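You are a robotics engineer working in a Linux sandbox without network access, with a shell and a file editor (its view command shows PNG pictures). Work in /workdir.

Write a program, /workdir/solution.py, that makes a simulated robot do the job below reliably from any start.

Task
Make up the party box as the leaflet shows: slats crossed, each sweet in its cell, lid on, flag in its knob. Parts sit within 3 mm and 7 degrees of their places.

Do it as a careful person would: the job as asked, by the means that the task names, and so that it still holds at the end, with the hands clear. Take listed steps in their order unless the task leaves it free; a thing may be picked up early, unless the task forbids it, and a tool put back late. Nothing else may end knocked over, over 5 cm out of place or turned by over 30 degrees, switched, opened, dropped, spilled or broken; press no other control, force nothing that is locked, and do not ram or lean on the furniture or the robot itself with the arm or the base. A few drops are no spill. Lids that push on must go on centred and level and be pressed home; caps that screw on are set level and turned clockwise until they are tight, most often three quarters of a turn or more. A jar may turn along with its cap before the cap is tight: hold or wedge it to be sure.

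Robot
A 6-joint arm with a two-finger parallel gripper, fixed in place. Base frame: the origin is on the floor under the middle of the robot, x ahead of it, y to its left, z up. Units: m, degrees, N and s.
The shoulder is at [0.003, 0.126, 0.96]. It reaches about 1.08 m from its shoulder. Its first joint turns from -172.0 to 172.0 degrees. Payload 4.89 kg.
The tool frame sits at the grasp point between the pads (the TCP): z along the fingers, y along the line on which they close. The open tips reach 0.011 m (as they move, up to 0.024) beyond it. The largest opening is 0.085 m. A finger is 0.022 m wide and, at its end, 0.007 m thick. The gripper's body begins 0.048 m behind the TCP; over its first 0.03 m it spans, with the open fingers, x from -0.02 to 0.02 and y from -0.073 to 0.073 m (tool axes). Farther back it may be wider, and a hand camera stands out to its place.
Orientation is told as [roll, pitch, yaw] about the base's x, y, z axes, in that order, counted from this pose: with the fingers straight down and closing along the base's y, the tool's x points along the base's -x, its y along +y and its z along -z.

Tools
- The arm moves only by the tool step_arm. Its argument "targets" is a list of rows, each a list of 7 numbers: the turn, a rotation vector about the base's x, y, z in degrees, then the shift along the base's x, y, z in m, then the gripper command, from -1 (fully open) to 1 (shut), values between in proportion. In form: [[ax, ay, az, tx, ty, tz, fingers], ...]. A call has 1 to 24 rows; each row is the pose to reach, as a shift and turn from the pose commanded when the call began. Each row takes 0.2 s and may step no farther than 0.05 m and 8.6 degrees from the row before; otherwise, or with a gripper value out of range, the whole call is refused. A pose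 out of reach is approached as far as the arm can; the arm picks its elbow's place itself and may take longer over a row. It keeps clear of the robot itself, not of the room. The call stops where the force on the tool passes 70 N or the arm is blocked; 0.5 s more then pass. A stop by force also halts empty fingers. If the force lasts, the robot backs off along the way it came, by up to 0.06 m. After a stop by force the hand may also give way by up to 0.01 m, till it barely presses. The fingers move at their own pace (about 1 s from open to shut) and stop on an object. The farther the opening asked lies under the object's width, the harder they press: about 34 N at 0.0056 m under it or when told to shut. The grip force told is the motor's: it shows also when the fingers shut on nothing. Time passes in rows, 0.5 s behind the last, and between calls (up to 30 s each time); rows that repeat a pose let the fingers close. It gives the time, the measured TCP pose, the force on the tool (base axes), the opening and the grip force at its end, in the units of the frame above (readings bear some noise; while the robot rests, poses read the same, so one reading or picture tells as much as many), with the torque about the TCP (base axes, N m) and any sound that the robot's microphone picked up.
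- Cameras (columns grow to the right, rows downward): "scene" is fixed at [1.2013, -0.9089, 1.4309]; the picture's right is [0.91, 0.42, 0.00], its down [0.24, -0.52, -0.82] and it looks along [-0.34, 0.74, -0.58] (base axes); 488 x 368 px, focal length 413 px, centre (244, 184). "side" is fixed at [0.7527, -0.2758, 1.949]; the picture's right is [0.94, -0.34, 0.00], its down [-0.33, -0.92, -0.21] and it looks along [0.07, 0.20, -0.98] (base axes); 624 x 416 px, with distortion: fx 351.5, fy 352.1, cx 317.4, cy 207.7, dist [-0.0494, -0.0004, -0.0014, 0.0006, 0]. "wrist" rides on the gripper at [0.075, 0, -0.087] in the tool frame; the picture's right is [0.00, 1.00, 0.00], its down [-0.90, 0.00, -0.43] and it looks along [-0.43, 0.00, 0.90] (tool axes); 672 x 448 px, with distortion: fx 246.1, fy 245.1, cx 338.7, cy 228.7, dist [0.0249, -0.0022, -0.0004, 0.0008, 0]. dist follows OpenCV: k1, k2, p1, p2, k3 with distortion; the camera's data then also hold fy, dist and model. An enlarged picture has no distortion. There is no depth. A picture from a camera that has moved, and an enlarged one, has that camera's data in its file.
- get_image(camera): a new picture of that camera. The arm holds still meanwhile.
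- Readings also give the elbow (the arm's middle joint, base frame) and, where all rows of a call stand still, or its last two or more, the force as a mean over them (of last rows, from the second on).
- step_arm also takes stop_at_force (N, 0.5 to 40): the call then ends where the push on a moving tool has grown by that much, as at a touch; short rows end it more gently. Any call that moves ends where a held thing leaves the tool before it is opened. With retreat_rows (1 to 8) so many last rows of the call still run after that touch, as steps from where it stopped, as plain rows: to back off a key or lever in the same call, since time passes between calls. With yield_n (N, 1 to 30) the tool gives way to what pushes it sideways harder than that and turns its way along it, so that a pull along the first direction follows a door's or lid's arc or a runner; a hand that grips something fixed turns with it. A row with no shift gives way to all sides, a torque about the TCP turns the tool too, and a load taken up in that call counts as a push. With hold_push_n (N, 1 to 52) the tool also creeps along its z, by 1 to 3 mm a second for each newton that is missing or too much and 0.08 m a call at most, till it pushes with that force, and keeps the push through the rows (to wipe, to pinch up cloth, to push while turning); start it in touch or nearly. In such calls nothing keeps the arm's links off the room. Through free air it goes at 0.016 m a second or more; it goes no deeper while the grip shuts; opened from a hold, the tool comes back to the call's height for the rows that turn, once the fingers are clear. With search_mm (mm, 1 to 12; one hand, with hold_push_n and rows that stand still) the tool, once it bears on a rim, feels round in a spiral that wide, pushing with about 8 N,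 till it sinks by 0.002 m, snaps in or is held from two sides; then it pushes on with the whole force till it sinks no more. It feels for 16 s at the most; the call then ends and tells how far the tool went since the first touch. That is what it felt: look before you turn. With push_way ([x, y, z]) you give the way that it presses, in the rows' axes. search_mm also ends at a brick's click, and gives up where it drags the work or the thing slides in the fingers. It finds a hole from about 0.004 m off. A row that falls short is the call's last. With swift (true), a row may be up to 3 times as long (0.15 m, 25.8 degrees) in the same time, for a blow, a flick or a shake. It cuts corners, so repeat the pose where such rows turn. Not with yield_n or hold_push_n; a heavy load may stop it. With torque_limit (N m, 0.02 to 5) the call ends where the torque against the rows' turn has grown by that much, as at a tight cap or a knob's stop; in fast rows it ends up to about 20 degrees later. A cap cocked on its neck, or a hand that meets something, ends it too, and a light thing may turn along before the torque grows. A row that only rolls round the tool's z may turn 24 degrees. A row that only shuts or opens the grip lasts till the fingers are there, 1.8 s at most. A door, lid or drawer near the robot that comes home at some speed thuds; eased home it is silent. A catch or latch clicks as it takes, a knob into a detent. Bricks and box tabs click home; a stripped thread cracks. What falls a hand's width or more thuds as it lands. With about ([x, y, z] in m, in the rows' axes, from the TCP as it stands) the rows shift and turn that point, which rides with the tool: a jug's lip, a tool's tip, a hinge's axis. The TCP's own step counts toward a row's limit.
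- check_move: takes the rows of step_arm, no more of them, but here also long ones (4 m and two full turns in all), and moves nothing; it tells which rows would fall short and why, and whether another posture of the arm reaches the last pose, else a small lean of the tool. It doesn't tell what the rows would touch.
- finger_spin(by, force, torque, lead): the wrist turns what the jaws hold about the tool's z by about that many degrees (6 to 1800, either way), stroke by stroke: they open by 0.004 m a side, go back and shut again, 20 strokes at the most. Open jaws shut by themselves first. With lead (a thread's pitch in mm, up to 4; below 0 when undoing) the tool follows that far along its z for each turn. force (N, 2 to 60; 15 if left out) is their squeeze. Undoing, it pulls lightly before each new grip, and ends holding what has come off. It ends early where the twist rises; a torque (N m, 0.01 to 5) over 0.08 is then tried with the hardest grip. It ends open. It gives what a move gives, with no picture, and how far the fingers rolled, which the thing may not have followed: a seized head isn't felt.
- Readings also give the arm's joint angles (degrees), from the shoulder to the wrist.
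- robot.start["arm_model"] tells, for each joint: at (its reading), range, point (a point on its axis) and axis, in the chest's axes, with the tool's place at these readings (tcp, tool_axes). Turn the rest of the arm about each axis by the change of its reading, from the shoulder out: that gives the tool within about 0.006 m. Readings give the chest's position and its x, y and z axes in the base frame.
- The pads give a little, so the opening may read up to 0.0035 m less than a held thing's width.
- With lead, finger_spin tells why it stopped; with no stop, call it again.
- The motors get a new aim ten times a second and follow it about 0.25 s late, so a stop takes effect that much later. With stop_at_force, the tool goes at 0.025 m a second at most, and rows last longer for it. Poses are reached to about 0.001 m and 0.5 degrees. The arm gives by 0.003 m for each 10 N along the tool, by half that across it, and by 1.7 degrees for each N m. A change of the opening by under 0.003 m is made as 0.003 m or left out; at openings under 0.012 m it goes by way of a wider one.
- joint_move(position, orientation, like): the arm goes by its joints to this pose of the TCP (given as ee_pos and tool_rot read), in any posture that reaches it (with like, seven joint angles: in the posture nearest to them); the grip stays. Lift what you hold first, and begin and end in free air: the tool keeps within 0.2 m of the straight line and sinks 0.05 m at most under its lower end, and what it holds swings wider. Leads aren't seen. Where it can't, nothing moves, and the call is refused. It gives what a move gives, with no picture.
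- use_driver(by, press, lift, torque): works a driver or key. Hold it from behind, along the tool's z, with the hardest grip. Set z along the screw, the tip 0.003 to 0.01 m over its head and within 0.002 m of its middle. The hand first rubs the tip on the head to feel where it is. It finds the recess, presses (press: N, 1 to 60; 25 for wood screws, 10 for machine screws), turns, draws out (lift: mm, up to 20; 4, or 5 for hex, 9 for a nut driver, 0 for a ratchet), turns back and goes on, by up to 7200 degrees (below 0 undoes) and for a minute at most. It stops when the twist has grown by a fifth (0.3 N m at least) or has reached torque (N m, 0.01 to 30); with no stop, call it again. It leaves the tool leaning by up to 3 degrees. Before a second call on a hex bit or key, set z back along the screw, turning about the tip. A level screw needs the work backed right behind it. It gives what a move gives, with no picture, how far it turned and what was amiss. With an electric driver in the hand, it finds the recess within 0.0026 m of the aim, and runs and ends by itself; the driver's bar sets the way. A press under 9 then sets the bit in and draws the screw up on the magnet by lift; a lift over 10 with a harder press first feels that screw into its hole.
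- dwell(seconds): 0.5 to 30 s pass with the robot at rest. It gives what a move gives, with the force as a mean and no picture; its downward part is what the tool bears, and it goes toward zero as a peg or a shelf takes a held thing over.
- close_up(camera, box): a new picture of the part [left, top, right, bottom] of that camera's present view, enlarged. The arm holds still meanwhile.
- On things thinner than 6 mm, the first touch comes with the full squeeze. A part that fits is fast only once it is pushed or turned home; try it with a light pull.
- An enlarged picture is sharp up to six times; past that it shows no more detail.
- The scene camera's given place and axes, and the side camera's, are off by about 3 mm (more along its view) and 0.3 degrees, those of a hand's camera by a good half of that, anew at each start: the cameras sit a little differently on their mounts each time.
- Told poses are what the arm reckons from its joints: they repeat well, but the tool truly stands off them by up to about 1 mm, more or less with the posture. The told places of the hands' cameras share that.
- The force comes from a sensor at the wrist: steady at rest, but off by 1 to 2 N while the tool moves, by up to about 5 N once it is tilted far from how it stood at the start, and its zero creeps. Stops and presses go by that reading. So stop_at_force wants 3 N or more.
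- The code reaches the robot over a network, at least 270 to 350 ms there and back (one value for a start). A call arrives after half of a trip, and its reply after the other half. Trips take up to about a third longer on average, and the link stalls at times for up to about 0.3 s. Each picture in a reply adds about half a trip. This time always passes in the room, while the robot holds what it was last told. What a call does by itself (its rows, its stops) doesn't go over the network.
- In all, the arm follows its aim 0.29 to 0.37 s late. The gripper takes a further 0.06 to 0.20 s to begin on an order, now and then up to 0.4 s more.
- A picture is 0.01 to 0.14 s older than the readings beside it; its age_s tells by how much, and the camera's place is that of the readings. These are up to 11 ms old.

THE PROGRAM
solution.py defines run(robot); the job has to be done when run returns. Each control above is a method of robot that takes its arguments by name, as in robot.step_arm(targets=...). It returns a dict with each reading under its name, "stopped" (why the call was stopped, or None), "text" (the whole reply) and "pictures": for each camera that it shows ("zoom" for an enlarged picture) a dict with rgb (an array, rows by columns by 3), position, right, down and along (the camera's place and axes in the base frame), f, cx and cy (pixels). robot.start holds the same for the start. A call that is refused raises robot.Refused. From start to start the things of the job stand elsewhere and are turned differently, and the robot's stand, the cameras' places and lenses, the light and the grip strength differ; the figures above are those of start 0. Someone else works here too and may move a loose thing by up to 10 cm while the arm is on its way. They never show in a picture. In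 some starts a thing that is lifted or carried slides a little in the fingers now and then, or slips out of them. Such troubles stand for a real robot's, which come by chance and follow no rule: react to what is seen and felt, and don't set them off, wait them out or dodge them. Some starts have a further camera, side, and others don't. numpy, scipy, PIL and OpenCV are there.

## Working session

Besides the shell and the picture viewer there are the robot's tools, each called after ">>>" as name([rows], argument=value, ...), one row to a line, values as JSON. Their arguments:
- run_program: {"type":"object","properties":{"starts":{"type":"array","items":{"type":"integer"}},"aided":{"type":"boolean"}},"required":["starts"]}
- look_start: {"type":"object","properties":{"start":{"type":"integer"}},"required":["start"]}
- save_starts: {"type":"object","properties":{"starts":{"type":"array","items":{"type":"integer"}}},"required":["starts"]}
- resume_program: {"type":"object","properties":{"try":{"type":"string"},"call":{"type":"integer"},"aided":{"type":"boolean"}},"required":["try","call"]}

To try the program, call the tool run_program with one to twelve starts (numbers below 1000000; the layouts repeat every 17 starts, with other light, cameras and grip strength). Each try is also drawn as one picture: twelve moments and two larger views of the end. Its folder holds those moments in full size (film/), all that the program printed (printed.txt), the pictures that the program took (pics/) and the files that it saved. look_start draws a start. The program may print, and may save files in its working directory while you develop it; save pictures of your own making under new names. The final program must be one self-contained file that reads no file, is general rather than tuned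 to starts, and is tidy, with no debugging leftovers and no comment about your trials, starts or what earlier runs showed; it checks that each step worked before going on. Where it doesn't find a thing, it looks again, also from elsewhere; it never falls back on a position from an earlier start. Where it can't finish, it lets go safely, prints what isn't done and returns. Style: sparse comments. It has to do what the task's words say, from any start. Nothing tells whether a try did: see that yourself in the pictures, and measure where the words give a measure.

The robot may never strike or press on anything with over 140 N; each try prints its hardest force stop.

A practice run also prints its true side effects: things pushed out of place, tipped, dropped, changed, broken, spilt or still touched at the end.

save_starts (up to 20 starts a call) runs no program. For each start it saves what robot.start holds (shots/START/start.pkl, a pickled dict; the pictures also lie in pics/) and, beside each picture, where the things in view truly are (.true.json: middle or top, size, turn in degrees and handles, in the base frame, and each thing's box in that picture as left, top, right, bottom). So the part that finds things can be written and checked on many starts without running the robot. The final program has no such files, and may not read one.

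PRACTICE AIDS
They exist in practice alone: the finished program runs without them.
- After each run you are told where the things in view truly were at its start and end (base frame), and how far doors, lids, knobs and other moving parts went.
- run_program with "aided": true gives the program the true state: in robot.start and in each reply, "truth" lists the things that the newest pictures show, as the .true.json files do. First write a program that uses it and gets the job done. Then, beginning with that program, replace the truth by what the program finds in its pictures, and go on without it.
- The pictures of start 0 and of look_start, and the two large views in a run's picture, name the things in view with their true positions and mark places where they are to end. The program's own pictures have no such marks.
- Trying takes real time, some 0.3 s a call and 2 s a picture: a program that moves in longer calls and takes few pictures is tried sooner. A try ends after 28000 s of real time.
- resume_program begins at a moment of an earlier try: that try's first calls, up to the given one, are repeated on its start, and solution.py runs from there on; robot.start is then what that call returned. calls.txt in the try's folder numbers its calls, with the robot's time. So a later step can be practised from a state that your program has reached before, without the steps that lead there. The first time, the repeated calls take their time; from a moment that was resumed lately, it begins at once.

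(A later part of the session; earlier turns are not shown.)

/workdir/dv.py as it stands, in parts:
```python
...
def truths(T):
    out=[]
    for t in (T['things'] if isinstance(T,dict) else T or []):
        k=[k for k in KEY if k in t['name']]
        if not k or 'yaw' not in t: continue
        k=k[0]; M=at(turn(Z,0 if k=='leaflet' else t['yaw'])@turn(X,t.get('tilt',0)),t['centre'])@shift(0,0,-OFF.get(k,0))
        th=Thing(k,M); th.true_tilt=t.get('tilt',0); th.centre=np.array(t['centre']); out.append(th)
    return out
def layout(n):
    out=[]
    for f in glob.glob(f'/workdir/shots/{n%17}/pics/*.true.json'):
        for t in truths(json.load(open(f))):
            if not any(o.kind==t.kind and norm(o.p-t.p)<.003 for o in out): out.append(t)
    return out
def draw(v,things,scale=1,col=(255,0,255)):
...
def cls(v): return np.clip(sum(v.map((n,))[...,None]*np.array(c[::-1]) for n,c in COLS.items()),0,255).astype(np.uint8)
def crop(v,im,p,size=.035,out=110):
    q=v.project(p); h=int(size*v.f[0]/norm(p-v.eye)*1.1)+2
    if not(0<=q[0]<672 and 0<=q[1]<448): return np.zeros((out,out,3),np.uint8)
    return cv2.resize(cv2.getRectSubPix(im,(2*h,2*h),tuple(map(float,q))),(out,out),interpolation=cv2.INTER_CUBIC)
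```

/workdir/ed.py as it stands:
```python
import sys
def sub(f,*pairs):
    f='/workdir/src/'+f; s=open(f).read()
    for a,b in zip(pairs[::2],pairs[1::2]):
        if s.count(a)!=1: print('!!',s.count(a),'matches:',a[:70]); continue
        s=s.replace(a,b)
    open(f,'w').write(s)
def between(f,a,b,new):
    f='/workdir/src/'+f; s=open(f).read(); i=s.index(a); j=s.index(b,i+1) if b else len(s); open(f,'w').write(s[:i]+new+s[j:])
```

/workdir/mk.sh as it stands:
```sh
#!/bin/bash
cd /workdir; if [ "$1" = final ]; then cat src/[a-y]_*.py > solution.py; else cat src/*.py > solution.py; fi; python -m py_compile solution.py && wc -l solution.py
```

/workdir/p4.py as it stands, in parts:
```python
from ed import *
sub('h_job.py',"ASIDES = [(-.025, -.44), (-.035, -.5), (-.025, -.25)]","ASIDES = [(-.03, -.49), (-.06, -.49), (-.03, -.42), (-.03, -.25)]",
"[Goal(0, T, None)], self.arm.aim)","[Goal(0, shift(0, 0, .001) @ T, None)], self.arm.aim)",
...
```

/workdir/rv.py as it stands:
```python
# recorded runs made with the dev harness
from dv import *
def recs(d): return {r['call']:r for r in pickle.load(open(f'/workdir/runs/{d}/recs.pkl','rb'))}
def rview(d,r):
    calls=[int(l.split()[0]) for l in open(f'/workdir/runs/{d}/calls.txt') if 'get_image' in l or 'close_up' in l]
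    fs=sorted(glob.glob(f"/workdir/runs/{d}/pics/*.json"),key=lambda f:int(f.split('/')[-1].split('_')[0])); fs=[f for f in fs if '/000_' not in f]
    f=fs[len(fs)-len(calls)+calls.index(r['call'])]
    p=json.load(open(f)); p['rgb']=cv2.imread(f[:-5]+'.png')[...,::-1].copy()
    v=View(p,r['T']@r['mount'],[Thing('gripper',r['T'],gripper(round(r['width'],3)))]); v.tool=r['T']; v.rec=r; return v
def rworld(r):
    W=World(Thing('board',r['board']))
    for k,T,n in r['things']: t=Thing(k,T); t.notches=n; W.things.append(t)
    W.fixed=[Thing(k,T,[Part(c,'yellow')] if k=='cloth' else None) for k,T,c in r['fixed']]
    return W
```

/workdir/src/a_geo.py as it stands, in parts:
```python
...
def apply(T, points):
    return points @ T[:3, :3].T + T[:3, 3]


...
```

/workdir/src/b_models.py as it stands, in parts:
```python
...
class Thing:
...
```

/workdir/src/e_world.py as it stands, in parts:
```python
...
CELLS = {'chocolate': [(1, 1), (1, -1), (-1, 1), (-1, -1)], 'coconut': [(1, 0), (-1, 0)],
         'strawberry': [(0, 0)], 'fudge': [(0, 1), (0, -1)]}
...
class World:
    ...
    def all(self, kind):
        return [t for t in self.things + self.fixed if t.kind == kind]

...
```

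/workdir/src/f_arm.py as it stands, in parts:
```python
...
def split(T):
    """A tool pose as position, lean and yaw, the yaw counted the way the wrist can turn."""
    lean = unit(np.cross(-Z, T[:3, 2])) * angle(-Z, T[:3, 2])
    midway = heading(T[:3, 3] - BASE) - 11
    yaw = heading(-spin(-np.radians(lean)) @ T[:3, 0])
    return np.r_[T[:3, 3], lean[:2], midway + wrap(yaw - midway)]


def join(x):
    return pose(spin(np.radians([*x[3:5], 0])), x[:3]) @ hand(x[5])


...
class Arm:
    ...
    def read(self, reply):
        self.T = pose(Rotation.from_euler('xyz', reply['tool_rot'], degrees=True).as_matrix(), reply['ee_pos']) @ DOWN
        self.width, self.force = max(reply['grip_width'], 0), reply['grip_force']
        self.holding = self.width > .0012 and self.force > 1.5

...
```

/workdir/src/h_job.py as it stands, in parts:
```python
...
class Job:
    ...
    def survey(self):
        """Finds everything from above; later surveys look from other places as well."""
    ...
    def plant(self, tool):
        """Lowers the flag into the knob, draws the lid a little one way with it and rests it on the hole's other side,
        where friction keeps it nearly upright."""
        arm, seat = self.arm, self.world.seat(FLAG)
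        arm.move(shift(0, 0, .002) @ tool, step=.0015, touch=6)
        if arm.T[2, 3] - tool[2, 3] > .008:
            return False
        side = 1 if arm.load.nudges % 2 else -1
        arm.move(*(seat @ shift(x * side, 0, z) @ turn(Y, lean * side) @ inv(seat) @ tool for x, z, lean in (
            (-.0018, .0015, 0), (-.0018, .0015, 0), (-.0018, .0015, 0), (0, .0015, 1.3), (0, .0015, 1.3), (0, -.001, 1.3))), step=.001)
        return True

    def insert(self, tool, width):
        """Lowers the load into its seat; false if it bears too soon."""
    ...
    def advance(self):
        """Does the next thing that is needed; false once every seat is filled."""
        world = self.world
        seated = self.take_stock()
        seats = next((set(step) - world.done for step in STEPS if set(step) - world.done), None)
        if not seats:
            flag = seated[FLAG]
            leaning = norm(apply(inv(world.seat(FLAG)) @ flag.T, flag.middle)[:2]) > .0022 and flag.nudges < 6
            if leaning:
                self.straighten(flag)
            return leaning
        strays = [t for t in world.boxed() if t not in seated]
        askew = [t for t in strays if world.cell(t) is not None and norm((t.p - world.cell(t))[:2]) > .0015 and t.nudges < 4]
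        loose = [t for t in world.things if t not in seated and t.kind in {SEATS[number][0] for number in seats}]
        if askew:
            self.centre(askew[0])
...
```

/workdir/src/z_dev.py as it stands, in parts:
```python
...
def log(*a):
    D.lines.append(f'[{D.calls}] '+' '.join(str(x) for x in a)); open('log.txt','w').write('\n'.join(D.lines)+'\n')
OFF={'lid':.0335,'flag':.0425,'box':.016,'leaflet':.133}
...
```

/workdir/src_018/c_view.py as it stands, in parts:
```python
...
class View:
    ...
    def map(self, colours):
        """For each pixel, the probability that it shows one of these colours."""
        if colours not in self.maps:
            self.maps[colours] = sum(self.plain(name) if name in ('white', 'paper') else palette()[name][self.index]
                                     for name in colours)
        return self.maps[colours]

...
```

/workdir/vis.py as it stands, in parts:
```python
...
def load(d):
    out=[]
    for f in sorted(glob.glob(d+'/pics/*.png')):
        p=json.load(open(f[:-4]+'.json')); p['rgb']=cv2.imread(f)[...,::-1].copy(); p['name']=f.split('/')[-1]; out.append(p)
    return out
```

```bash
cd /workdir; grep "RES\|SETB\|STOP" runs/033*/log.txt | cut -c1-200
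```

```text
[405] RES 1 tip [-0.7  0.3] lean [ 3.9 -2.9] mid [ 2.2 -1.8] lid [ 0.3 -0.3] [5] [ 0. -1.] [2. 2.]
[420] RES 0 tip [0.2 0.3] lean [-2.2 -0.3] mid [-1.4  0.1] lid [0.5 0.7] [2] [0. 0.] [ 0. -1.]
[435] RES 1 tip [0.2 0.1] lean [1.2 0.2] mid [1.1 0.3] lid [0.8 0.3] [1] [0. 0.] [0. 1.]
[450] RES 0 tip [-0.1 -0.1] lean [-1.9 -0. ] mid [-1.5 -0.1] lid [1.1 1.2] [2] [0. 1.] [ 0. -1.]
[465] RES 1 tip [-0.2  0.5] lean [ 1.8 -4.6] mid [ 1.2 -2.9] lid [0.9 1. ] [5] [0. 0.] [3. 2.]
[472] SETBACK in plant it slipped out of the fingers []
[493] RES 1 tip [-0.9  0.2] lean [5.6 0.2] mid [3.2 0.4] lid [0.7 0.4] [6] [0. 0.] [0. 3.]
[508] RES 0 tip [-0.   0.4] lean [-2.2  0.1] mid [-1.7  0.4] lid [0.7 1.4] [2] [0. 1.] [ 0. -1.]
[523] RES 1 tip [-0.7 -0.2] lean [ 5.1 -0.8] mid [ 3.1 -0.7] lid [1.4 0.2] [5] [1. 0.] [1. 3.]
[538] RES 0 tip [-0.4  0. ] lean [-1.1  0.2] mid [-1.3  0.2] lid [1.4 0.5] [1] [1. 0.] [ 1. -1.]
[553] RES 1 tip [ 0.3 -0.1] lean [ 1.4 -0.1] mid [ 1.4 -0.1] lid [ 1.3 -0.2] [1] [ 1. -1.] [1. 1.]
[568] RES 0 tip [0.7 0.1] lean [-5.3 -0.7] mid [-3.2 -0.4] lid [1.5 0.4] [5] [1. 0.] [ 1. -3.]
[583] RES 1 tip [0.2 0.5] lean [ 0.4 -4.5] mid [ 0.5 -2.9] lid [1.1 0.5] [5] [1. 0.] [3. 0.]
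[598] RES 0 tip [-0.4 -0.2] lean [-1.1  0. ] mid [-1.2 -0.2] lid [1.4 1.4] [1] [1. 1.] [1. 0.]
[613] RES 1 tip [ 0.2 -0.1] lean [1.4 0.2] mid [1.2 0.1] lid [1.3 1.3] [1] [1. 1.] [1. 2.]
[628] RES 0 tip [-0.1 -0.1] lean [-2.   0.2] mid [-1.6  0.1] lid [1.  1.3] [2] [1. 1.] [ 1. -1.]
```

```bash
cd /workdir; cat > /tmp/e.py <<'EOF'
import sys; sys.path.insert(0,'/workdir')
from ed import *
sub('h_job.py',"1 if arm.load.nudges % 2 else -1","1 if arm.load.nudges % 3 == 2 else -1","flag.nudges < 6","flag.nudges < 8")
EOF
python /tmp/e.py; ./mk.sh; python -c "import runpy; runpy.run_path('solution.py')"
```

```text
1700 solution.py
```

>>> run_program(starts=[0,1,2,5,6,13], aided=true)

```text
start 0: the program ran to its end; ended at 1194 s after 458 calls; force stops 0; side effects: none; picture: runs/034_start0/film.png
truly, at the start (base frame, m): divider slat middle [0.76, 0.165, 0.764], turned 180.0 degrees; divider slat middle [0.76, 0.205, 0.764], turned 180.0 degrees; divider slat middle [0.76, 0.245, 0.764], turned 180.0 degrees; divider slat middle [0.76, 0.285, 0.764], turned 180.0 degrees; chocolate sweet middle [0.996, -0.081, 0.756], turned -71.0 degrees; chocolate sweet middle [0.668, -0.059, 0.769], turned 89.0 degrees; chocolate sweet middle [0.833, 0.082, 0.769], turned -92.0 degrees; chocolate sweet middle [0.889, -0.318, 0.769], turned -67.0 degrees; coconut sweet middle [0.905, 0.088, 0.769], turned -165.0 degrees; coconut sweet middle [0.682, 0.006, 0.769], turned -168.0 degrees; peanut fudge middle [0.754, 0.017, 0.768], turned 59.0 degrees; peanut fudge middle [0.641, 0.125, 0.768], turned -5.0 degrees; strawberry sweet middle [0.767, 0.08, 0.769], turned -91.0 degrees; window lid middle [0.764, -0.491, 0.785], turned 87.0 degrees; little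 flag middle [0.71, -0.293, 0.794], turned 90.0 degrees; yellow t-shirt middle [0.512, 0.246, 0.772], its own corners (two of the hem, then the upper outer ends) [[0.591, 0.25, 0.741], [0.519, 0.242, 0.741], [0.463, 0.344, 0.741], [0.567, 0.169, 0.741]], the middle of its top edge [0.428, 0.269, 0.745], 20% lying open
truly, at the end (base frame, m): divider slat middle [0.798, -0.129, 0.77], turned -90.0 degrees; divider slat middle [0.855, -0.129, 0.77], turned -90.0 degrees; divider slat middle [0.826, -0.157, 0.77], turned 180.0 degrees; divider slat middle [0.826, -0.101, 0.77], turned 180.0 degrees; chocolate sweet middle [0.771, -0.185, 0.775], turned -123.0 degrees; chocolate sweet middle [0.883, -0.073, 0.775], turned 96.0 degrees; chocolate sweet middle [0.882, -0.186, 0.775], turned -33.0 degrees; chocolate sweet middle [0.77, -0.073, 0.775], turned -70.0 degrees; coconut sweet middle [0.883, -0.129, 0.775], turned -162.0 degrees; coconut sweet middle [0.771, -0.128, 0.775], turned 175.0 degrees; peanut fudge middle [0.826, -0.184, 0.774], turned 63.0 degrees; peanut fudge middle [0.826, -0.073, 0.774], turned -70.0 degrees; strawberry sweet middle [0.826, -0.128, 0.775], turned -47.0 degrees; window lid middle [0.826, -0.129, 0.791], turned 90.0 degrees; little flag middle [0.826, -0.129, 0.849], turned 90.0 degrees; sweets box middle [0.826, -0.129, 0.768], turned 90.0 degrees
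Starting over from what is there: it slipped out of the fingers
Starting over from what is there: it slipped out of the fingers
The party box is made up.

start 1: the program ran to its end; ended at 1277 s after 425 calls; force stops 0; side effects: none; picture: runs/034_start1/film.png
truly, at the start (base frame, m): divider slat middle [0.76, 0.115, 0.764], turned -180.0 degrees; divider slat middle [0.76, 0.155, 0.764], turned -180.0 degrees; divider slat middle [0.76, 0.195, 0.764], turned -180.0 degrees; divider slat middle [0.76, 0.235, 0.764], turned -180.0 degrees; chocolate sweet middle [0.981, 0.054, 0.757], turned -83.0 degrees; chocolate sweet middle [0.747, 0.308, 0.757], turned 112.0 degrees; chocolate sweet middle [0.682, -0.086, 0.769], turned 13.0 degrees; chocolate sweet middle [0.815, -0.327, 0.769], turned -124.0 degrees; coconut sweet middle [0.975, -0.101, 0.757], turned 178.0 degrees; coconut sweet middle [0.766, 0.028, 0.769], turned 95.0 degrees; peanut fudge middle [0.83, -0.032, 0.768], turned 71.0 degrees; peanut fudge middle [0.68, 0.045, 0.768], turned 90.0 degrees; strawberry sweet middle [0.661, -0.02, 0.769], turned -3.0 degrees; window lid middle [0.797, -0.508, 0.785], turned 29.0 degrees; little flag middle [0.71, -0.342, 0.794], turned 90.0 degrees; yellow t-shirt middle [0.512, 0.196, 0.772], its own corners (two of the hem, then the upper outer ends) [[0.591, 0.2, 0.741], [0.519, 0.192, 0.741], [0.463, 0.294, 0.741], [0.567, 0.119, 0.741]], the middle of its top edge [0.428, 0.219, 0.745], 20% lying open
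truly, at the end (base frame, m): divider slat middle [0.854, -0.18, 0.77], turned 90.0 degrees; divider slat middle [0.798, -0.18, 0.77], turned -90.0 degrees; divider slat middle [0.826, -0.151, 0.77], turned 180.0 degrees; divider slat middle [0.826, -0.208, 0.77], turned 180.0 degrees; chocolate sweet middle [0.774, 0.181, 0.768], turned -3.0 degrees; chocolate sweet middle [0.769, -0.123, 0.775], turned 102.0 degrees; chocolate sweet middle [0.882, -0.236, 0.775], turned 3.0 degrees; chocolate sweet middle [0.881, -0.124, 0.775], turned -80.0 degrees; coconut sweet middle [0.975, -0.101, 0.757], turned 178.0 degrees; coconut sweet middle [0.766, 0.028, 0.769], turned 95.0 degrees; peanut fudge middle [0.83, -0.032, 0.768], turned 71.0 degrees; peanut fudge middle [0.68, 0.045, 0.768], turned 90.0 degrees; strawberry sweet middle [0.661, -0.02, 0.769], turned -3.0 degrees; window lid middle [0.797, -0.508, 0.785], turned 29.0 degrees; little flag middle [0.71, -0.344, 0.794], turned 90.0 degrees; yellow t-shirt middle [0.512, 0.196, 0.772], its own corners (two of the hem, then the upper outer ends) [[0.591, 0.2, 0.741], [0.519, 0.192, 0.741], [0.463, 0.294, 0.741], [0.567, 0.119, 0.741]], the middle of its top edge [0.428, 0.219, 0.745], 20% lying open
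Starting over from what is there: it cannot be seen from close by
Starting over from what is there: the chocolate has moved
Starting over from what is there: the chocolate has moved
Starting over from what is there: the chocolate has moved
Starting over from what is there: the chocolate has moved
Starting over from what is there: the chocolate has moved
Starting over from what is there: the chocolate has moved
Starting over from what is there: the chocolate has moved
Starting over from what is there: the chocolate has moved
Starting over from what is there: the chocolate has moved

start 2: the program ran to its end; ended at 1635 s after 618 calls; force stops 0; side effects: none; picture: runs/034_start2/film.png
truly, at the start (base frame, m): divider slat middle [0.81, 0.065, 0.764], turned -180.0 degrees; divider slat middle [0.81, 0.105, 0.764], turned -180.0 degrees; divider slat middle [0.81, 0.145, 0.764], turned -180.0 degrees; divider slat middle [0.81, 0.185, 0.764], turned -180.0 degrees; chocolate sweet middle [0.917, -0.379, 0.769], turned -96.0 degrees; chocolate sweet middle [0.88, -0.088, 0.769], turned -117.0 degrees; chocolate sweet middle [0.693, -0.058, 0.769], turned 76.0 degrees; chocolate sweet middle [1.046, -0.148, 0.757], turned 69.0 degrees; coconut sweet middle [0.91, -0.015, 0.769], turned 143.0 degrees; coconut sweet middle [0.813, -0.077, 0.769], turned 8.0 degrees; peanut fudge middle [0.798, 0.0, 0.768], turned -163.0 degrees; peanut fudge middle [0.71, 0.006, 0.768], turned 166.0 degrees; strawberry sweet middle [0.719, -0.127, 0.769], turned -93.0 degrees; window lid middle [0.825, -0.584, 0.785], turned 162.0 degrees; little flag middle [0.76, -0.392, 0.794], turned 90.0 degrees; sweets leaflet middle [0.56, -0.23, 0.873], turned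 90.0 degrees
truly, at the end (base frame, m): divider slat middle [0.905, -0.23, 0.77], turned 90.0 degrees; divider slat middle [0.848, -0.23, 0.77], turned -90.0 degrees; divider slat middle [0.876, -0.259, 0.77], turned 180.0 degrees; divider slat middle [0.877, -0.201, 0.77], turned 180.0 degrees; chocolate sweet middle [0.933, -0.286, 0.775], turned -59.0 degrees; chocolate sweet middle [0.821, -0.286, 0.775], turned -146.0 degrees; chocolate sweet middle [0.82, -0.174, 0.775], turned 44.0 degrees; chocolate sweet middle [0.933, -0.174, 0.775], turned -11.0 degrees; coconut sweet middle [0.932, -0.231, 0.775], turned 149.0 degrees; coconut sweet middle [0.82, -0.23, 0.775], turned -41.0 degrees; peanut fudge middle [0.876, -0.286, 0.774], turned 157.0 degrees; peanut fudge middle [0.877, -0.174, 0.774], turned -152.0 degrees; strawberry sweet middle [0.877, -0.23, 0.775], turned -106.0 degrees; window lid middle [0.878, -0.229, 0.791], turned 180.0 degrees; little flag middle [0.878, -0.231, 0.849], turned 90.0 degrees; sweets leaflet middle [0.555, -0.231, 0.873], turned 90.0 degrees
Starting over from what is there: it slipped out of the fingers
Starting over from what is there: it cannot be seen from close by
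Starting over from what is there: not everything is in sight
Starting over from what is there: no chocolate in sight
Starting over from what is there: the leaflet is not where it was
Starting over from what is there: it slipped out of the fingers
The party box is made up.

start 5: the program ran to its end; ended at 976 s after 312 calls; force stops 0; side effects: none; picture: runs/034_start5/film.png
truly, at the start (base frame, m): divider slat middle [0.71, 0.065, 0.764], turned 180.0 degrees; divider slat middle [0.71, 0.105, 0.764], turned 180.0 degrees; divider slat middle [0.71, 0.145, 0.764], turned 180.0 degrees; divider slat middle [0.71, 0.185, 0.764], turned 180.0 degrees; chocolate sweet middle [0.918, -0.014, 0.757], turned -20.0 degrees; chocolate sweet middle [0.761, -0.055, 0.769], turned -63.0 degrees; chocolate sweet middle [0.678, -0.055, 0.769], turned 1.0 degrees; chocolate sweet middle [0.944, -0.27, 0.756], turned -58.0 degrees; coconut sweet middle [0.936, -0.152, 0.756], turned -147.0 degrees; coconut sweet middle [0.625, -0.154, 0.769], turned 163.0 degrees; peanut fudge middle [0.72, 0.006, 0.768], turned 2.0 degrees; peanut fudge middle [0.642, 0.026, 0.768], turned -92.0 degrees; strawberry sweet middle [0.705, 0.259, 0.757], turned -140.0 degrees; window lid middle [0.738, -0.585, 0.785], turned 2.0 degrees; little flag middle [0.66, -0.393, 0.794], turned 90.0 degrees; yellow t-shirt middle [0.462, 0.146, 0.772], its own corners (two of the hem, then the upper outer ends) [[0.541, 0.15, 0.741], [0.469, 0.142, 0.741], [0.413, 0.244, 0.741], [0.517, 0.069, 0.741]], the middle of its top edge [0.378, 0.169, 0.745], 20% lying open
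truly, at the end (base frame, m): divider slat middle [0.804, -0.231, 0.77], turned 90.0 degrees; divider slat middle [0.748, -0.23, 0.77], turned -90.0 degrees; divider slat middle [0.721, 0.077, 0.759], turned 180.0 degrees; divider slat middle [0.776, -0.202, 0.77], turned 180.0 degrees; chocolate sweet middle [0.918, -0.014, 0.757], turned -20.0 degrees; chocolate sweet middle [0.761, -0.055, 0.769], turned -63.0 degrees; chocolate sweet middle [0.678, -0.055, 0.769], turned 1.0 degrees; chocolate sweet middle [0.944, -0.27, 0.756], turned -58.0 degrees; coconut sweet middle [0.936, -0.152, 0.756], turned -147.0 degrees; coconut sweet middle [0.625, -0.154, 0.769], turned 163.0 degrees; peanut fudge middle [0.72, 0.006, 0.768], turned 2.0 degrees; peanut fudge middle [0.642, 0.026, 0.768], turned -92.0 degrees; strawberry sweet middle [0.705, 0.259, 0.757], turned -140.0 degrees; window lid middle [0.738, -0.585, 0.785], turned 2.0 degrees; little flag middle [0.66, -0.393, 0.794], turned 90.0 degrees; yellow t-shirt middle [0.462, 0.146, 0.772], its own corners (two of the hem, then the upper outer ends) [[0.541, 0.15, 0.741], [0.469, 0.142, 0.741], [0.413, 0.244, 0.741], [0.517, 0.069, 0.741]], the middle of its top edge [0.378, 0.169, 0.745], 20% lying open
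Starting over from what is there: it slipped out of the fingers
Starting over from what is there: it slipped out of the fingers
Starting over from what is there: no way to move the slat
Starting over from what is there: no way to move the slat
Starting over from what is there: no way to move the slat
Starting over from what is there: no way to move the slat
Starting over from what is there: no way to move the slat
Starting over from what is there: no way to move the slat
Starting over from what is there: no way to move the slat
Starting over from what is there: no way to move the slat

start 6: the program ran to its end; ended at 1297 s after 428 calls; force stops 0; side effects: none; picture: runs/034_start6/film.png
truly, at the start (base frame, m): divider slat middle [0.81, 0.115, 0.764], turned -180.0 degrees; divider slat middle [0.81, 0.155, 0.764], turned -180.0 degrees; divider slat middle [0.81, 0.195, 0.764], turned -180.0 degrees; divider slat middle [0.81, 0.235, 0.764], turned -180.0 degrees; chocolate sweet middle [1.041, 0.067, 0.756], turned 98.0 degrees; chocolate sweet middle [0.775, 0.311, 0.757], turned -11.0 degrees; chocolate sweet middle [0.693, -0.076, 0.769], turned 161.0 degrees; chocolate sweet middle [0.966, -0.414, 0.769], turned -125.0 degrees; coconut sweet middle [1.029, -0.037, 0.757], turned -105.0 degrees; coconut sweet middle [0.814, -0.013, 0.769], turned 14.0 degrees; peanut fudge middle [0.877, -0.045, 0.768], turned -12.0 degrees; peanut fudge middle [0.745, -0.011, 0.768], turned 122.0 degrees; strawberry sweet middle [0.84, 0.316, 0.757], turned -49.0 degrees; window lid middle [0.822, -0.507, 0.785], turned 173.0 degrees; little flag middle [0.76, -0.342, 0.794], turned 90.0 degrees; sweets leaflet middle [0.56, -0.18, 0.873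], turned 90.0 degrees
truly, at the end (base frame, m): divider slat middle [0.904, -0.179, 0.77], turned -90.0 degrees; divider slat middle [0.847, -0.178, 0.77], turned -90.0 degrees; divider slat middle [0.876, -0.208, 0.77], turned 180.0 degrees; divider slat middle [0.876, -0.149, 0.77], turned 180.0 degrees; chocolate sweet middle [0.803, 0.122, 0.768], turned 177.0 degrees; chocolate sweet middle [0.933, -0.122, 0.775], turned 30.0 degrees; chocolate sweet middle [0.819, -0.122, 0.775], turned 125.0 degrees; chocolate sweet middle [0.931, -0.235, 0.775], turned -125.0 degrees; coconut sweet middle [1.029, -0.037, 0.757], turned -105.0 degrees; coconut sweet middle [0.814, -0.013, 0.769], turned 14.0 degrees; peanut fudge middle [0.877, -0.045, 0.768], turned -12.0 degrees; peanut fudge middle [0.745, -0.011, 0.768], turned 122.0 degrees; strawberry sweet middle [0.84, 0.316, 0.757], turned -49.0 degrees; window lid middle [0.822, -0.507, 0.785], turned 173.0 degrees; little flag middle [0.76, -0.344, 0.794], turned 90.0 degrees; yellow t-shirt middle [0.562, 0.196, 0.772], its own corners (two of the hem, then the upper outer ends) [[0.641, 0.2, 0.741], [0.569, 0.192, 0.741], [0.513, 0.294, 0.741], [0.617, 0.119, 0.741]], the middle of its top edge [0.478, 0.219, 0.745], 20% lying open
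Starting over from what is there: the leaflet is not where it was
Starting over from what is there: not everything is in sight
Starting over from what is there: no chocolate in sight
Starting over from what is there: the chocolate has moved
Starting over from what is there: the chocolate has moved
Starting over from what is there: the chocolate has moved
Starting over from what is there: the chocolate has moved
Starting over from what is there: the chocolate has moved
Starting over from what is there: the chocolate has moved
Starting over from what is there: the chocolate has moved

start 13: the program ran to its end; ended at 1585 s after 400 calls; force stops 0; side effects: none; picture: runs/034_start13/film.png
truly, at the start (base frame, m): divider slat middle [0.86, 0.215, 0.764], turned -180.0 degrees; divider slat middle [0.86, 0.255, 0.764], turned -180.0 degrees; divider slat middle [0.86, 0.295, 0.764], turned -180.0 degrees; divider slat middle [0.86, 0.335, 0.764], turned -180.0 degrees; chocolate sweet middle [1.047, 0.089, 0.769], turned 86.0 degrees; chocolate sweet middle [0.92, 0.145, 0.769], turned 90.0 degrees; chocolate sweet middle [0.786, -0.001, 0.769], turned 46.0 degrees; chocolate sweet middle [1.094, -0.216, 0.756], turned -89.0 degrees; coconut sweet middle [0.981, 0.082, 0.769], turned -89.0 degrees; coconut sweet middle [0.784, 0.087, 0.769], turned -79.0 degrees; peanut fudge middle [0.899, 0.058, 0.768], turned 2.0 degrees; peanut fudge middle [0.749, 0.171, 0.768], turned -94.0 degrees; strawberry sweet middle [0.788, 0.396, 0.757], turned -29.0 degrees; window lid middle [0.878, -0.418, 0.785], turned -78.0 degrees; little flag middle [0.81, -0.242, 0.794], turned 90.0 degrees; sweets leaflet middle [0.606, -0.092, 0.873], turned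 90.0 degrees
truly, at the end (base frame, m): divider slat middle [0.957, -0.078, 0.77], turned -90.0 degrees; divider slat middle [0.899, -0.078, 0.77], turned -90.0 degrees; divider slat middle [0.928, -0.05, 0.77], turned 180.0 degrees; divider slat middle [0.928, -0.106, 0.77], turned 180.0 degrees; chocolate sweet middle [1.047, 0.089, 0.769], turned 86.0 degrees; chocolate sweet middle [0.872, -0.133, 0.775], turned 133.0 degrees; chocolate sweet middle [0.872, -0.021, 0.775], turned 28.0 degrees; chocolate sweet middle [1.094, -0.216, 0.756], turned -89.0 degrees; coconut sweet middle [0.981, 0.082, 0.769], turned -89.0 degrees; coconut sweet middle [0.784, 0.087, 0.769], turned -79.0 degrees; peanut fudge middle [0.899, 0.058, 0.768], turned 2.0 degrees; peanut fudge middle [0.749, 0.171, 0.768], turned -94.0 degrees; strawberry sweet middle [0.788, 0.396, 0.757], turned -29.0 degrees; window lid middle [0.878, -0.418, 0.785], turned -78.0 degrees; little flag middle [0.81, -0.243, 0.794], turned 90.0 degrees; sweets box middle [0.928, -0.078, 0.768], turned 90.0 degrees
Starting over from what is there: it cannot be seen from close by
Starting over from what is there: it cannot be seen from close by
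Starting over from what is there: it cannot be seen from close by
Starting over from what is there: no way to move the chocolate
Starting over from what is there: no way to move the chocolate
Starting over from what is there: no way to move the chocolate
Starting over from what is there: no way to move the chocolate
Starting over from what is there: no way to move the chocolate
Starting over from what is there: no way to move the chocolate
Starting over from what is there: no way to move the chocolate
```

```bash
cd /workdir; cat > lg.sh <<'EOF'
#!/bin/bash
# compact log: lg.sh RUN [pattern to drop] [width]
grep -v "^  \|^Trace\|^$\|^During\|run_path" /workdir/runs/$1/log.txt | grep -v "${2:-fing\|lower\|plant\|pick\|sight\|\]  box\|insp .* t0/0\|insp slat e[^t]*\(t180/180 \)\?m}" | sed 's/ t0\/0//g; s/box box/box/; s/ off\([0-9]*\):0.0,0.0,0.0 TRUE[^ ]* [^ ]*/ S\1/g; s/ tilt -*0,-*0//; s/ w0.0[0-9]* c/ c/; s/ t=[0-9]*//' | sed '/survey/{s/ | [a-z]* 0.[6-9][0-9]\( |\|$\)/\1/g;s/ | [a-z]* 0.[6-9][0-9]\( |\|$\)/\1/g;s/ | [a-z]* 0.[6-9][0-9]\( |\|$\)/\1/g}' | cut -c1-${3:-170}
EOF
./lg.sh 034_start1 | sed -n '7,24p'; echo; ./lg.sh 034_start6 | sed -n '7,32p'
```

```text
[123] == chocolate [ 0.682 -0.086  0.77 ] T0 -> 5 [ 0.882 -0.236  0.797] yaw -80,-90 c1.6
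[147] == chocolate [ 0.815 -0.327  0.769] T0 -> 4 [ 0.882 -0.124  0.797] yaw -45,-0 c1.9
[171] == chocolate [0.747 0.308 0.757] T0 -> 6 [ 0.77  -0.124  0.797] yaw 5,-0 c1.6
[190] SETBACK in inspect it cannot be seen from close by ['choco e260.7,-542.0,-17.9 t88/0 m0.48']
[203] survey 17 leaf 0.61 | lid 0.58 | choc 0.74 | choc 0.56 T108 | fudg 0.53
[213]  insp choco e-0.3,-0.4,0.4 t111/108 m0.68 
[213] == chocolate [0.981 0.054 0.757] T111 -> None [0.774 0.18  0.769] yaw 0,80 tilt 4,4 c2.3
[228]  insp choco e0.1,-0.3,0.9 t113/108 m0.73 
[228] == chocolate [0.774 0.181 0.769] T113 -> None [0.774 0.22  0.773] yaw -96,-100 tilt 36,-64 c9.8
[230] SETBACK in grip the chocolate has moved ['choco e0.1,-0.3,0.9 t113/108 m0.73']
[242] survey 17 leaf 0.61 | lid 0.59 | choc 0.69 | choc 0.55 T102 | fudg 0.50
[252]  insp choco e0.2,-0.2,0.9 t113/108 m0.73 
[252] == chocolate [0.774 0.181 0.769] T113 -> None [0.774 0.22  0.773] yaw -102,-100 tilt 32,-64 c10.0
[254] SETBACK in grip the chocolate has moved ['choco e0.2,-0.2,0.9 t113/108 m0.73']
[266] survey 17 leaf 0.59 | lid 0.59 | choc 0.73 | choc 0.57 T115 | fudg 0.53
[276]  insp choco e0.0,-0.2,0.7 t111/108 m0.71 
[276] == chocolate [0.774 0.181 0.769] T111 -> None [0.754 0.22  0.774] yaw -97,-80 tilt 28,-64 c10.0
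[278] SETBACK in grip the chocolate has moved ['choco e0.0,-0.2,0.7 t111/108 m0.71']

[122] == chocolate [ 0.693 -0.077  0.769] T0 -> 6 [ 0.819 -0.123  0.797] yaw -145,-180 tilt 4,4 c2.4
[146] == leaflet [ 0.554 -0.179  0.74 ] T0 -> None [ 0.523 -0.667  0.74 ] yaw -89,-90 c0.6
[159] SETBACK in inspect the leaflet is not where it was ['leafl e-0.6,21.7,-0.2 y3.2 m0.23']
[171] survey 16 leaf 0.52 | choc 0.80 | choc 0.55 | coco 0.63 T108 | stra 0.81 T38 | fudg 0.59 | fudg 0.48
[183] survey 16 leaf 0.48 | choc 0.82 | coco 0.60 T108 | stra 0.73 T34 | fudg 0.53 | fudg 0.46
[193] == chocolate [0.775 0.31  0.758] T0 -> 4 [ 0.931 -0.123  0.797] yaw -40,0 c1.8
[216] == chocolate [ 0.966 -0.415  0.768] T0 -> 5 [ 0.931 -0.236  0.802] yaw 5,-0 tilt 24,24 c4.4
[235] == centre chocolate
[238] STOP stopped in row 1: the held thing left the tool; the commande
[258] survey 17 leaf 0.40 | lid 0.56 | choc 0.77 | choc 0.59 T139 | coco 0.63 T109 | stra 0.80 T38 | fudg 0.57 | fudg 0.47
[268]  insp choco e-1.0,-0.8,1.2 t106/108 m0.69 
[268] == chocolate [1.04  0.066 0.757] T106 -> None [0.803 0.121 0.77 ] yaw 4,84 tilt 16,16 c2.9
[283]  insp choco e0.5,-1.2,0.3 t113/108 m0.74 
[283] == chocolate [0.804 0.121 0.768] T113 -> None [0.804 0.161 0.772] yaw -96,-100 tilt 36,-64 c9.5
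[285] SETBACK in grip the chocolate has moved ['choco e0.5,-1.2,0.3 t113/108 m0.74']
[297] survey 17 leaf 0.47 | choc 0.83 | choc 0.57 T109 | coco 0.66 T108 | stra 0.72 T37 | fudg 0.56 | fudg 0.45
[307]  insp choco e0.5,-1.0,0.2 t111/108 m0.71 
[307] == chocolate [0.804 0.121 0.768] T111 -> None [0.804 0.181 0.773] yaw -95,-100 tilt 32,-64 c9.8
[309] SETBACK in grip the chocolate has moved ['choco e0.5,-1.0,0.2 t111/108 m0.71']
[320] survey 17 leaf 0.44 | lid 0.59 | choc 0.79 | choc 0.58 T107 | coco 0.61 T107 | stra 0.77 T40 | fudg 0.55 | fudg 0.43
[329]  insp choco e0.5,-1.0,0.5 t112/108 m0.75 
[329] == chocolate [0.804 0.121 0.768] T112 -> None [0.804 0.161 0.772] yaw -97,-100 tilt 36,-64 c9.4
[331] SETBACK in grip the chocolate has moved ['choco e0.5,-1.0,0.5 t112/108 m0.75']
[344] survey 17 leaf 0.51 | choc 0.82 | choc 0.61 T111 | coco 0.65 T108 | fudg 0.58 | fudg 0.49
[354]  insp choco e0.3,-0.8,0.4 t112/108 m0.72 
[354] == chocolate [0.803 0.121 0.768] T112 -> None [0.823 0.141 0.772] yaw -96,-100 tilt 36,-64 c9.9
```

```bash
cd /workdir; ./lg.sh 034_start5 | sed -n '3,22p'; echo; ./lg.sh 034_start13 | sed -n '7,26p'; echo;  ./lg.sh 034_start2 | sed -n '3,60p' | grep -v "> [0-9]"
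```

```text
[31] == slat [0.71  0.105 0.765] T0 -> 1 [ 0.748 -0.231  0.771] yaw 0,90 c1.1
[37] STOP stopped in row 5: the held thing left the tool; the commande
[49] survey 17 leaf 0.61 | slat 0.81 T164 | choc 0.64 T110 | coco 0.53 T46
[59] == slat [0.71  0.065 0.765] T0 -> 0 [ 0.804 -0.23   0.771] yaw -0,-90 c1.1
[82] == slat [0.711 0.105 0.765] T0 -> 1 [ 0.748 -0.231  0.771] yaw 0,90 c1.3
[104] == slat [0.711 0.185 0.765] T180 -> 2 [ 0.776 -0.203  0.771] yaw 0,-0 c0.4
[127] == slat [0.711 0.145 0.766] T180 -> 3 [ 0.777 -0.258  0.771] yaw 0,-0 c0.5
[134] STOP stopped in row 7: the held thing left the tool; the commande
[146] survey 17 leaf 0.61 | slat 0.90 T125 | choc 0.62 T109 | coco 0.67 T113 | stra 0.74 T48
[156]  insp slat e0.6,-0.5,2.1 y0.0 t120/121 m0.91 n3.9
[156] SETBACK in advance no way to move the slat []
[169] survey 17 leaf 0.63 | slat 0.85 T121 | choc 0.61 T109 | coco 0.62 T108
[179]  insp slat e0.4,-0.0,1.8 y-0.0 t121/121 m0.92 n3.1
[179] SETBACK in advance no way to move the slat []
[191] survey 17 leaf 0.61 | slat 0.90 T124 | choc 0.59 T108 | coco 0.63 T108
[201]  insp slat e0.7,-0.2,2.0 y-0.0 t119/121 m0.90 n3.7
[201] SETBACK in advance no way to move the slat []
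[214] survey 17 leaf 0.62 | slat 0.91 T123 | choc 0.66 T111 | coco 0.70 T112
[224]  insp slat e0.5,-0.3,1.9 y0.0 t120/121 m0.92 n3.9
[224] SETBACK in advance no way to move the slat []

[122] == chocolate [ 0.785 -0.001  0.768] T0 -> 6 [ 0.872 -0.021  0.797] yaw -70,-90 c1.6
[146] == chocolate [0.92  0.145 0.768] T0 -> 7 [ 0.871 -0.133  0.796] yaw -135,-90 c1.9
[169] SETBACK in inspect it cannot be seen from close by ['choco e116.0,-464.4,0.4 t43/108 m0.46']
[182] survey 17 leaf 0.63 | choc 0.76 | choc 0.50 T44
[190] SETBACK in inspect it cannot be seen from close by ['choco e218.2,-346.2,0.3 t44/108 m0.50']
[203] survey 17 leaf 0.63 | choc 0.79 | choc 0.53 T61 | stra 0.57
[211] SETBACK in inspect it cannot be seen from close by ['choco e198.7,-275.8,12.8 t61/108 m0.53']
[224] survey 17 leaf 0.60 | choc 0.77 | choc 0.57 T165 | stra 0.79 T30
[238]  insp choco e-0.8,0.4,0.4 t108/108 m0.70 
[238] SETBACK in advance no way to move the chocolate []
[251] survey 17 leaf 0.59 | choc 0.79 | choc 0.60 T112
[265]  insp choco e-0.3,0.6,0.1 t107/108 m0.70 
[265] SETBACK in advance no way to move the chocolate []
[278] survey 17 leaf 0.60 | choc 0.78 | choc 0.63 T109 | stra 0.81 T44
[292]  insp choco e-0.3,0.4,0.4 t108/108 m0.70 
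[292] SETBACK in advance no way to move the chocolate []
[305] survey 17 leaf 0.61 | choc 0.79 | choc 0.55 T108 | stra 0.82 T45
[319]  insp choco e-0.3,0.3,0.3 t109/108 m0.73 
[319] SETBACK in advance no way to move the chocolate []
[332] survey 17 leaf 0.63 | choc 0.79 | choc 0.55 T106 | stra 0.77 T49

[106] STOP stopped in row 6: the held thing left the tool; the commande
[118] survey 17 leaf 0.61 | choc 0.74 | choc 0.46 T83 | fudg 0.57
[217] SETBACK in inspect it cannot be seen from close by ['choco e327.0,-528.5,-17.8 t83/0 m0.46']
[230] survey 16 leaf 0.64 | choc 0.83 | fudg 0.59
[242] survey 16 leaf 0.60 | choc 0.81
[258] survey 17 leaf 0.66 | choc 0.83 | choc 0.57 T111 | fudg 0.59
[267] == leaflet [ 0.556 -0.228  0.74 ] T0 -> None [ 0.524 -0.717  0.743] yaw -88,-90 c0.1
[280] SETBACK in inspect the leaflet is not where it was ['leafl e-0.5,17.0,0.1 y3.0 m0.23']
[293] survey 17 leaf 0.23 | choc 0.80 | choc 0.57 T111 | fudg 0.58
[301]  insp choco e-0.2,-0.0,0.2 t109/108 m0.73 
[301] == chocolate [ 1.046 -0.148  0.757] T109 -> None [0.803 0.131 0.77 ] yaw 146,86 tilt -24,-24 c4.0
[316]  insp choco e0.2,1.1,0.1 t112/108 m0.78 
[316] == chocolate [0.802 0.134 0.769] T112 -> None [0.823 0.091 0.773] yaw 90,100 tilt 32,-64 c10.9
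[409] STOP stopped in row 1: the held thing left the tool; the commande
[441] STOP stopped in row 9: the held thing left the tool; the commande
[453] survey 17 leaf 0.44 | choc 0.81 | coco 0.55 | fudg 0.57
[536]  insp flag e0.2,0.0,0.4 y-0.1 t7/7 m0.88 
[554] == straighten T5.0
[569] == straighten T5.0
[584] == straighten T4.8
[603] == leaflet [ 0.526 -0.71   0.74 ] T0 -> None [ 0.555 -0.227  0.743] yaw -88,-90 c0.2
[618] END [0, 1, 2, 3, 4, 5, 6, 7, 8, 9, 10, 11, 12, 13, 14] t 1634.8 cpu 213
```

```bash
cd /workdir; cat > t20.py <<'EOF'
from rv import *
import sys
# t20.py RUN:CALL[:kind] ... draws recorded views with the model
ims=[]
for a in sys.argv[1:]:
    d,c,*k=a.split(':'); R=recs(d); c=max(x for x in R if x<=int(c)); v=rview(d,R[c]); W=rworld(R[c]) if R[c]['things'] else None
    im=draw(v,[t for t in W.things if not k or t.kind in k]) if W else v.rgb[...,::-1].copy()
    cv2.putText(im,f'{d} {c}',(5,20),0,.6,(0,255,255),2); ims.append(im)
while len(ims)%2: ims.append(0*ims[0])
cv2.imwrite('v/a.png',np.vstack([np.hstack(ims[k:k+2]) for k in range(0,len(ims),2)]))
EOF
python t20.py 034_start1:230:chocolate 034_start6:285:chocolate 034_start6:157:leaflet 034_start6:159:leaflet
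```

```text
(no output)
```

View /workdir/v/a.png

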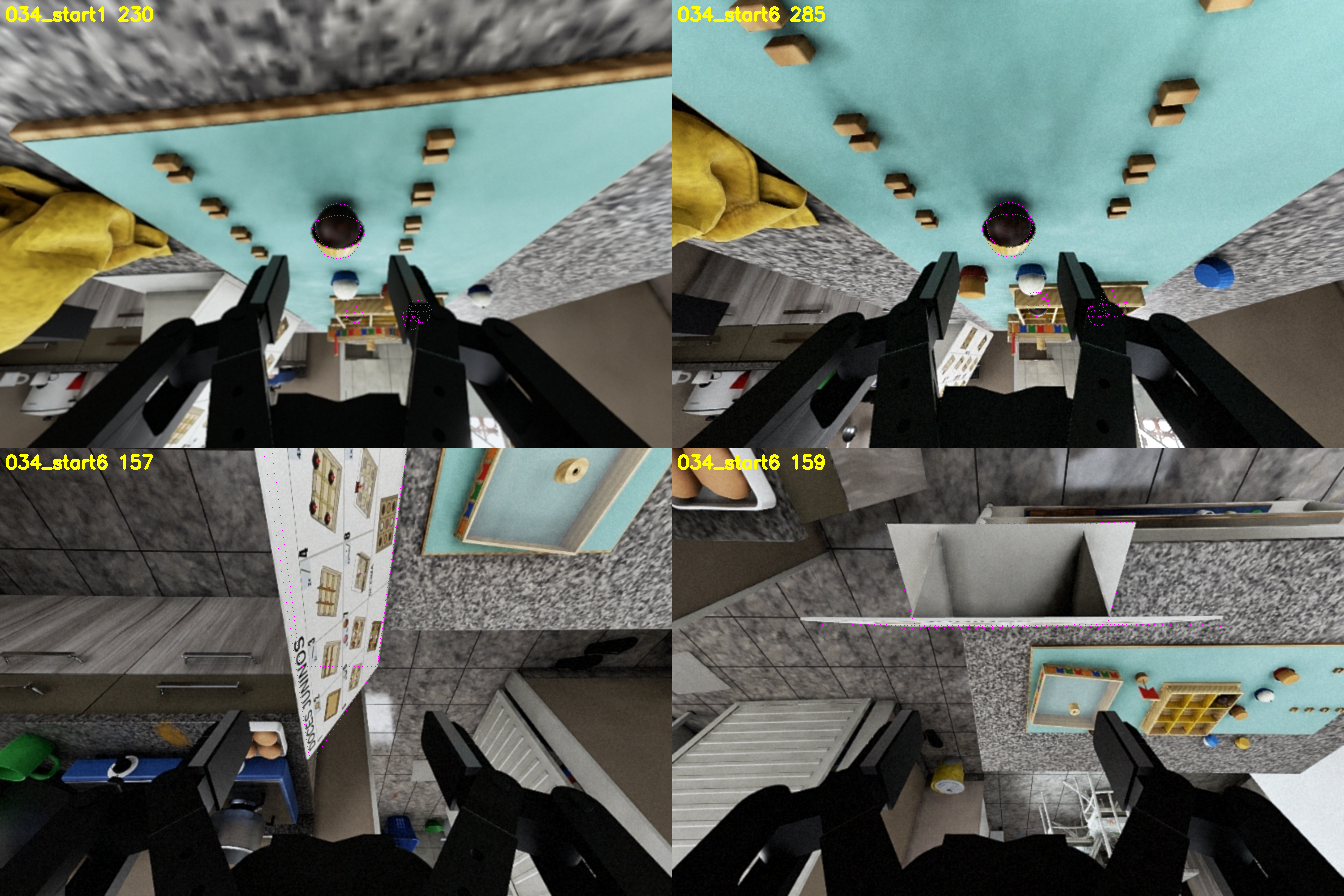

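```bash
cd /workdir; cat > t21.py <<'EOF'
from rv import *
import sys
# survey views: crops around every true and every estimated chocolate
rows=[]
for a in sys.argv[1:]:
    d,c=a.split(':'); R=recs(d); cs=sorted(x for x in R if x<=int(c))[-5:]; nxt=min(x for x in R if x>int(c)); W=rworld(R[nxt]); V=[rview(d,R[x]) for x in cs]
    L=[t for t in layout(int(d.split('start')[1])) if t.kind=='chocolate' and t.true_tilt>50]
    E=[t for t in W.all('chocolate') if t.tilt>30 and all(norm(t.p-l.centre)>.01 for l in L)]
    print(a,[t.centre for t in L],[t.p for t in E])
    for p in [t.centre for t in L]+[t.p for t in E]:
        rows.append(np.hstack([crop(v,im,p,.04,120) for v in V for im in (v.rgb[...,::-1].copy(),cls(v))]))
cv2.imwrite('v/a.png',np.vstack(rows))
EOF
python t21.py 034_start1:13 034_start2:118 034_start2:230 034_start13:182 034_start6:183
```

```text
034_start1:13 [array([0.981, 0.054, 0.757])] [array([ 1.1427, -0.778 ,  0.759 ])]
034_start2:118 [array([ 1.046, -0.148,  0.757])] [array([ 1.26  , -0.8155,  0.7572])]
034_start2:230 [array([ 1.046, -0.148,  0.757])] []
034_start13:182 [array([ 1.094, -0.216,  0.756])] [array([ 1.3122, -0.5622,  0.7563])]
034_start6:183 [array([1.041, 0.067, 0.756])] []
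```

View /workdir/v/a.png

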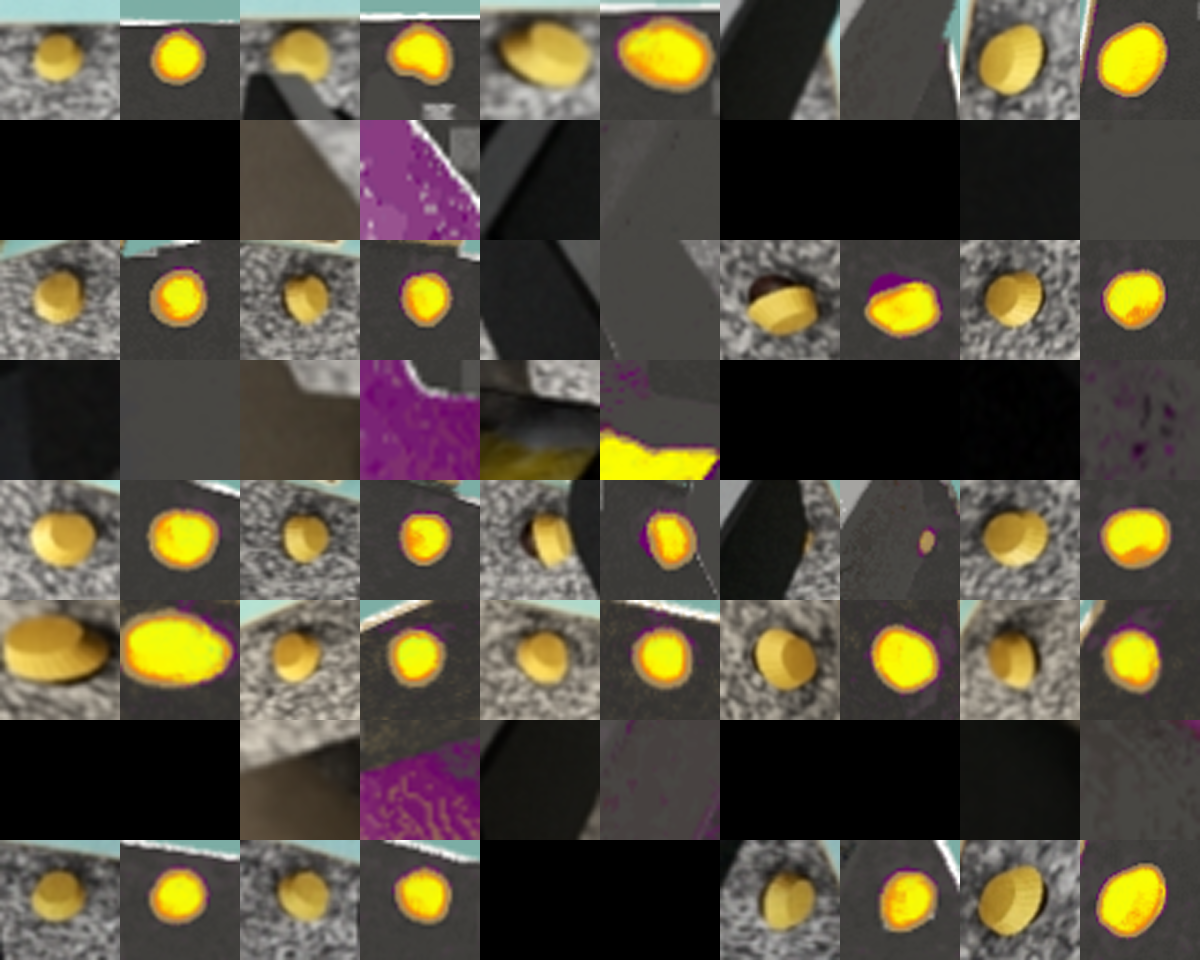

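```bash
cd /workdir; cat > bench.py <<'EOF'
# bench.py [pattern]: replays every recorded survey from scratch, compares with the truth
from rv import *
import sys,re,os
from multiprocessing import Pool
def cases(pat):
    out=[]
    for f in sorted(glob.glob(f'/workdir/runs/{pat}/log.txt')):
        d=f.split('/')[-2]
        if not os.path.exists(f'/workdir/runs/{d}/recs.pkl'): continue
        cs=[int(m) for m in re.findall(r'^\[(\d+)\] survey',open(f).read(),re.M)]
        if cs and cs[0]<20: out+=[(d,c) for c in cs[:4]]
    return out
def one(a):
    d,c=a; R=recs(d); cs=sorted(x for x in R if x<=c)[-5:]
    try: V=[rview(d,R[x]) for x in cs]
    except Exception as e: return f'{d}:{c} no pics'
    L=[]
    for x in cs:
        for t in truths(R[x]['truth']):
            if not any(o.kind==t.kind and norm(o.centre-t.centre)<.004 for o in L): L.append(t)
    if not L: return f'{d}:{c} no truth'
    W=World(Thing('board',R[cs[0]]['board'])); t0=time.process_time(); W.survey(V); s=''
    mid=lambda t:apply(t.T,np.array([0,0,OFF.get(t.kind,0)]))
    for t in L:
        e=min([(norm(mid(o)-t.centre),o.match,o.tilt) for o in W.all(t.kind)],default=(9,0,0))
        if e[0]>(.012 if t.kind!='leaflet' else .02): s+=f' MISS {t.kind}{t.centre} T{t.true_tilt} e{e[0]*1000:.0f}'
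        elif t.kind in CELLS and abs(e[2]-t.true_tilt)>25: s+=f' tilt {t.kind[:4]} {e[2]:.0f}/{t.true_tilt}'
        elif e[1]<.46: s+=f' weak {t.kind[:4]} {e[1]:.2f}'
    for o in W.things:
        if o.kind not in('leaflet','box') and all(norm(mid(o)-t.centre)>.012 for t in L if t.kind==o.kind): s+=f' FALSE {o.kind}{o.p.round(2)} {o.match:.2f}'
    return f'{d}:{c} n{len(W.things)} {time.process_time()-t0:.0f}s'+s
if __name__=='__main__':
    C=[c for p in sys.argv[1:] for c in (cases(p) if ':' not in p else [(p.split(':')[0],int(p.split(':')[1]))])]
    with Pool(2) as P:
        res=P.map(one,C,1)
    ok=[r for r in res if len(r.split())==3]
    print(len(ok),'clean of',len(res),'mean t',np.mean([float(r.split()[2][:-1]) for r in res if r.split()[1][0]=='n' and r.split()[1]!='no']))
    print('\n'.join(r for r in res if r not in ok))
EOF
export OMP_NUM_THREADS=1 OPENBLAS_NUM_THREADS=1; time python bench.py '034*' '032*' '021*' | cut -c1-200
```

```text
Still running in the background as job /tmp/bash_jobs.1000/07d97f574cde (pid 7101).
```

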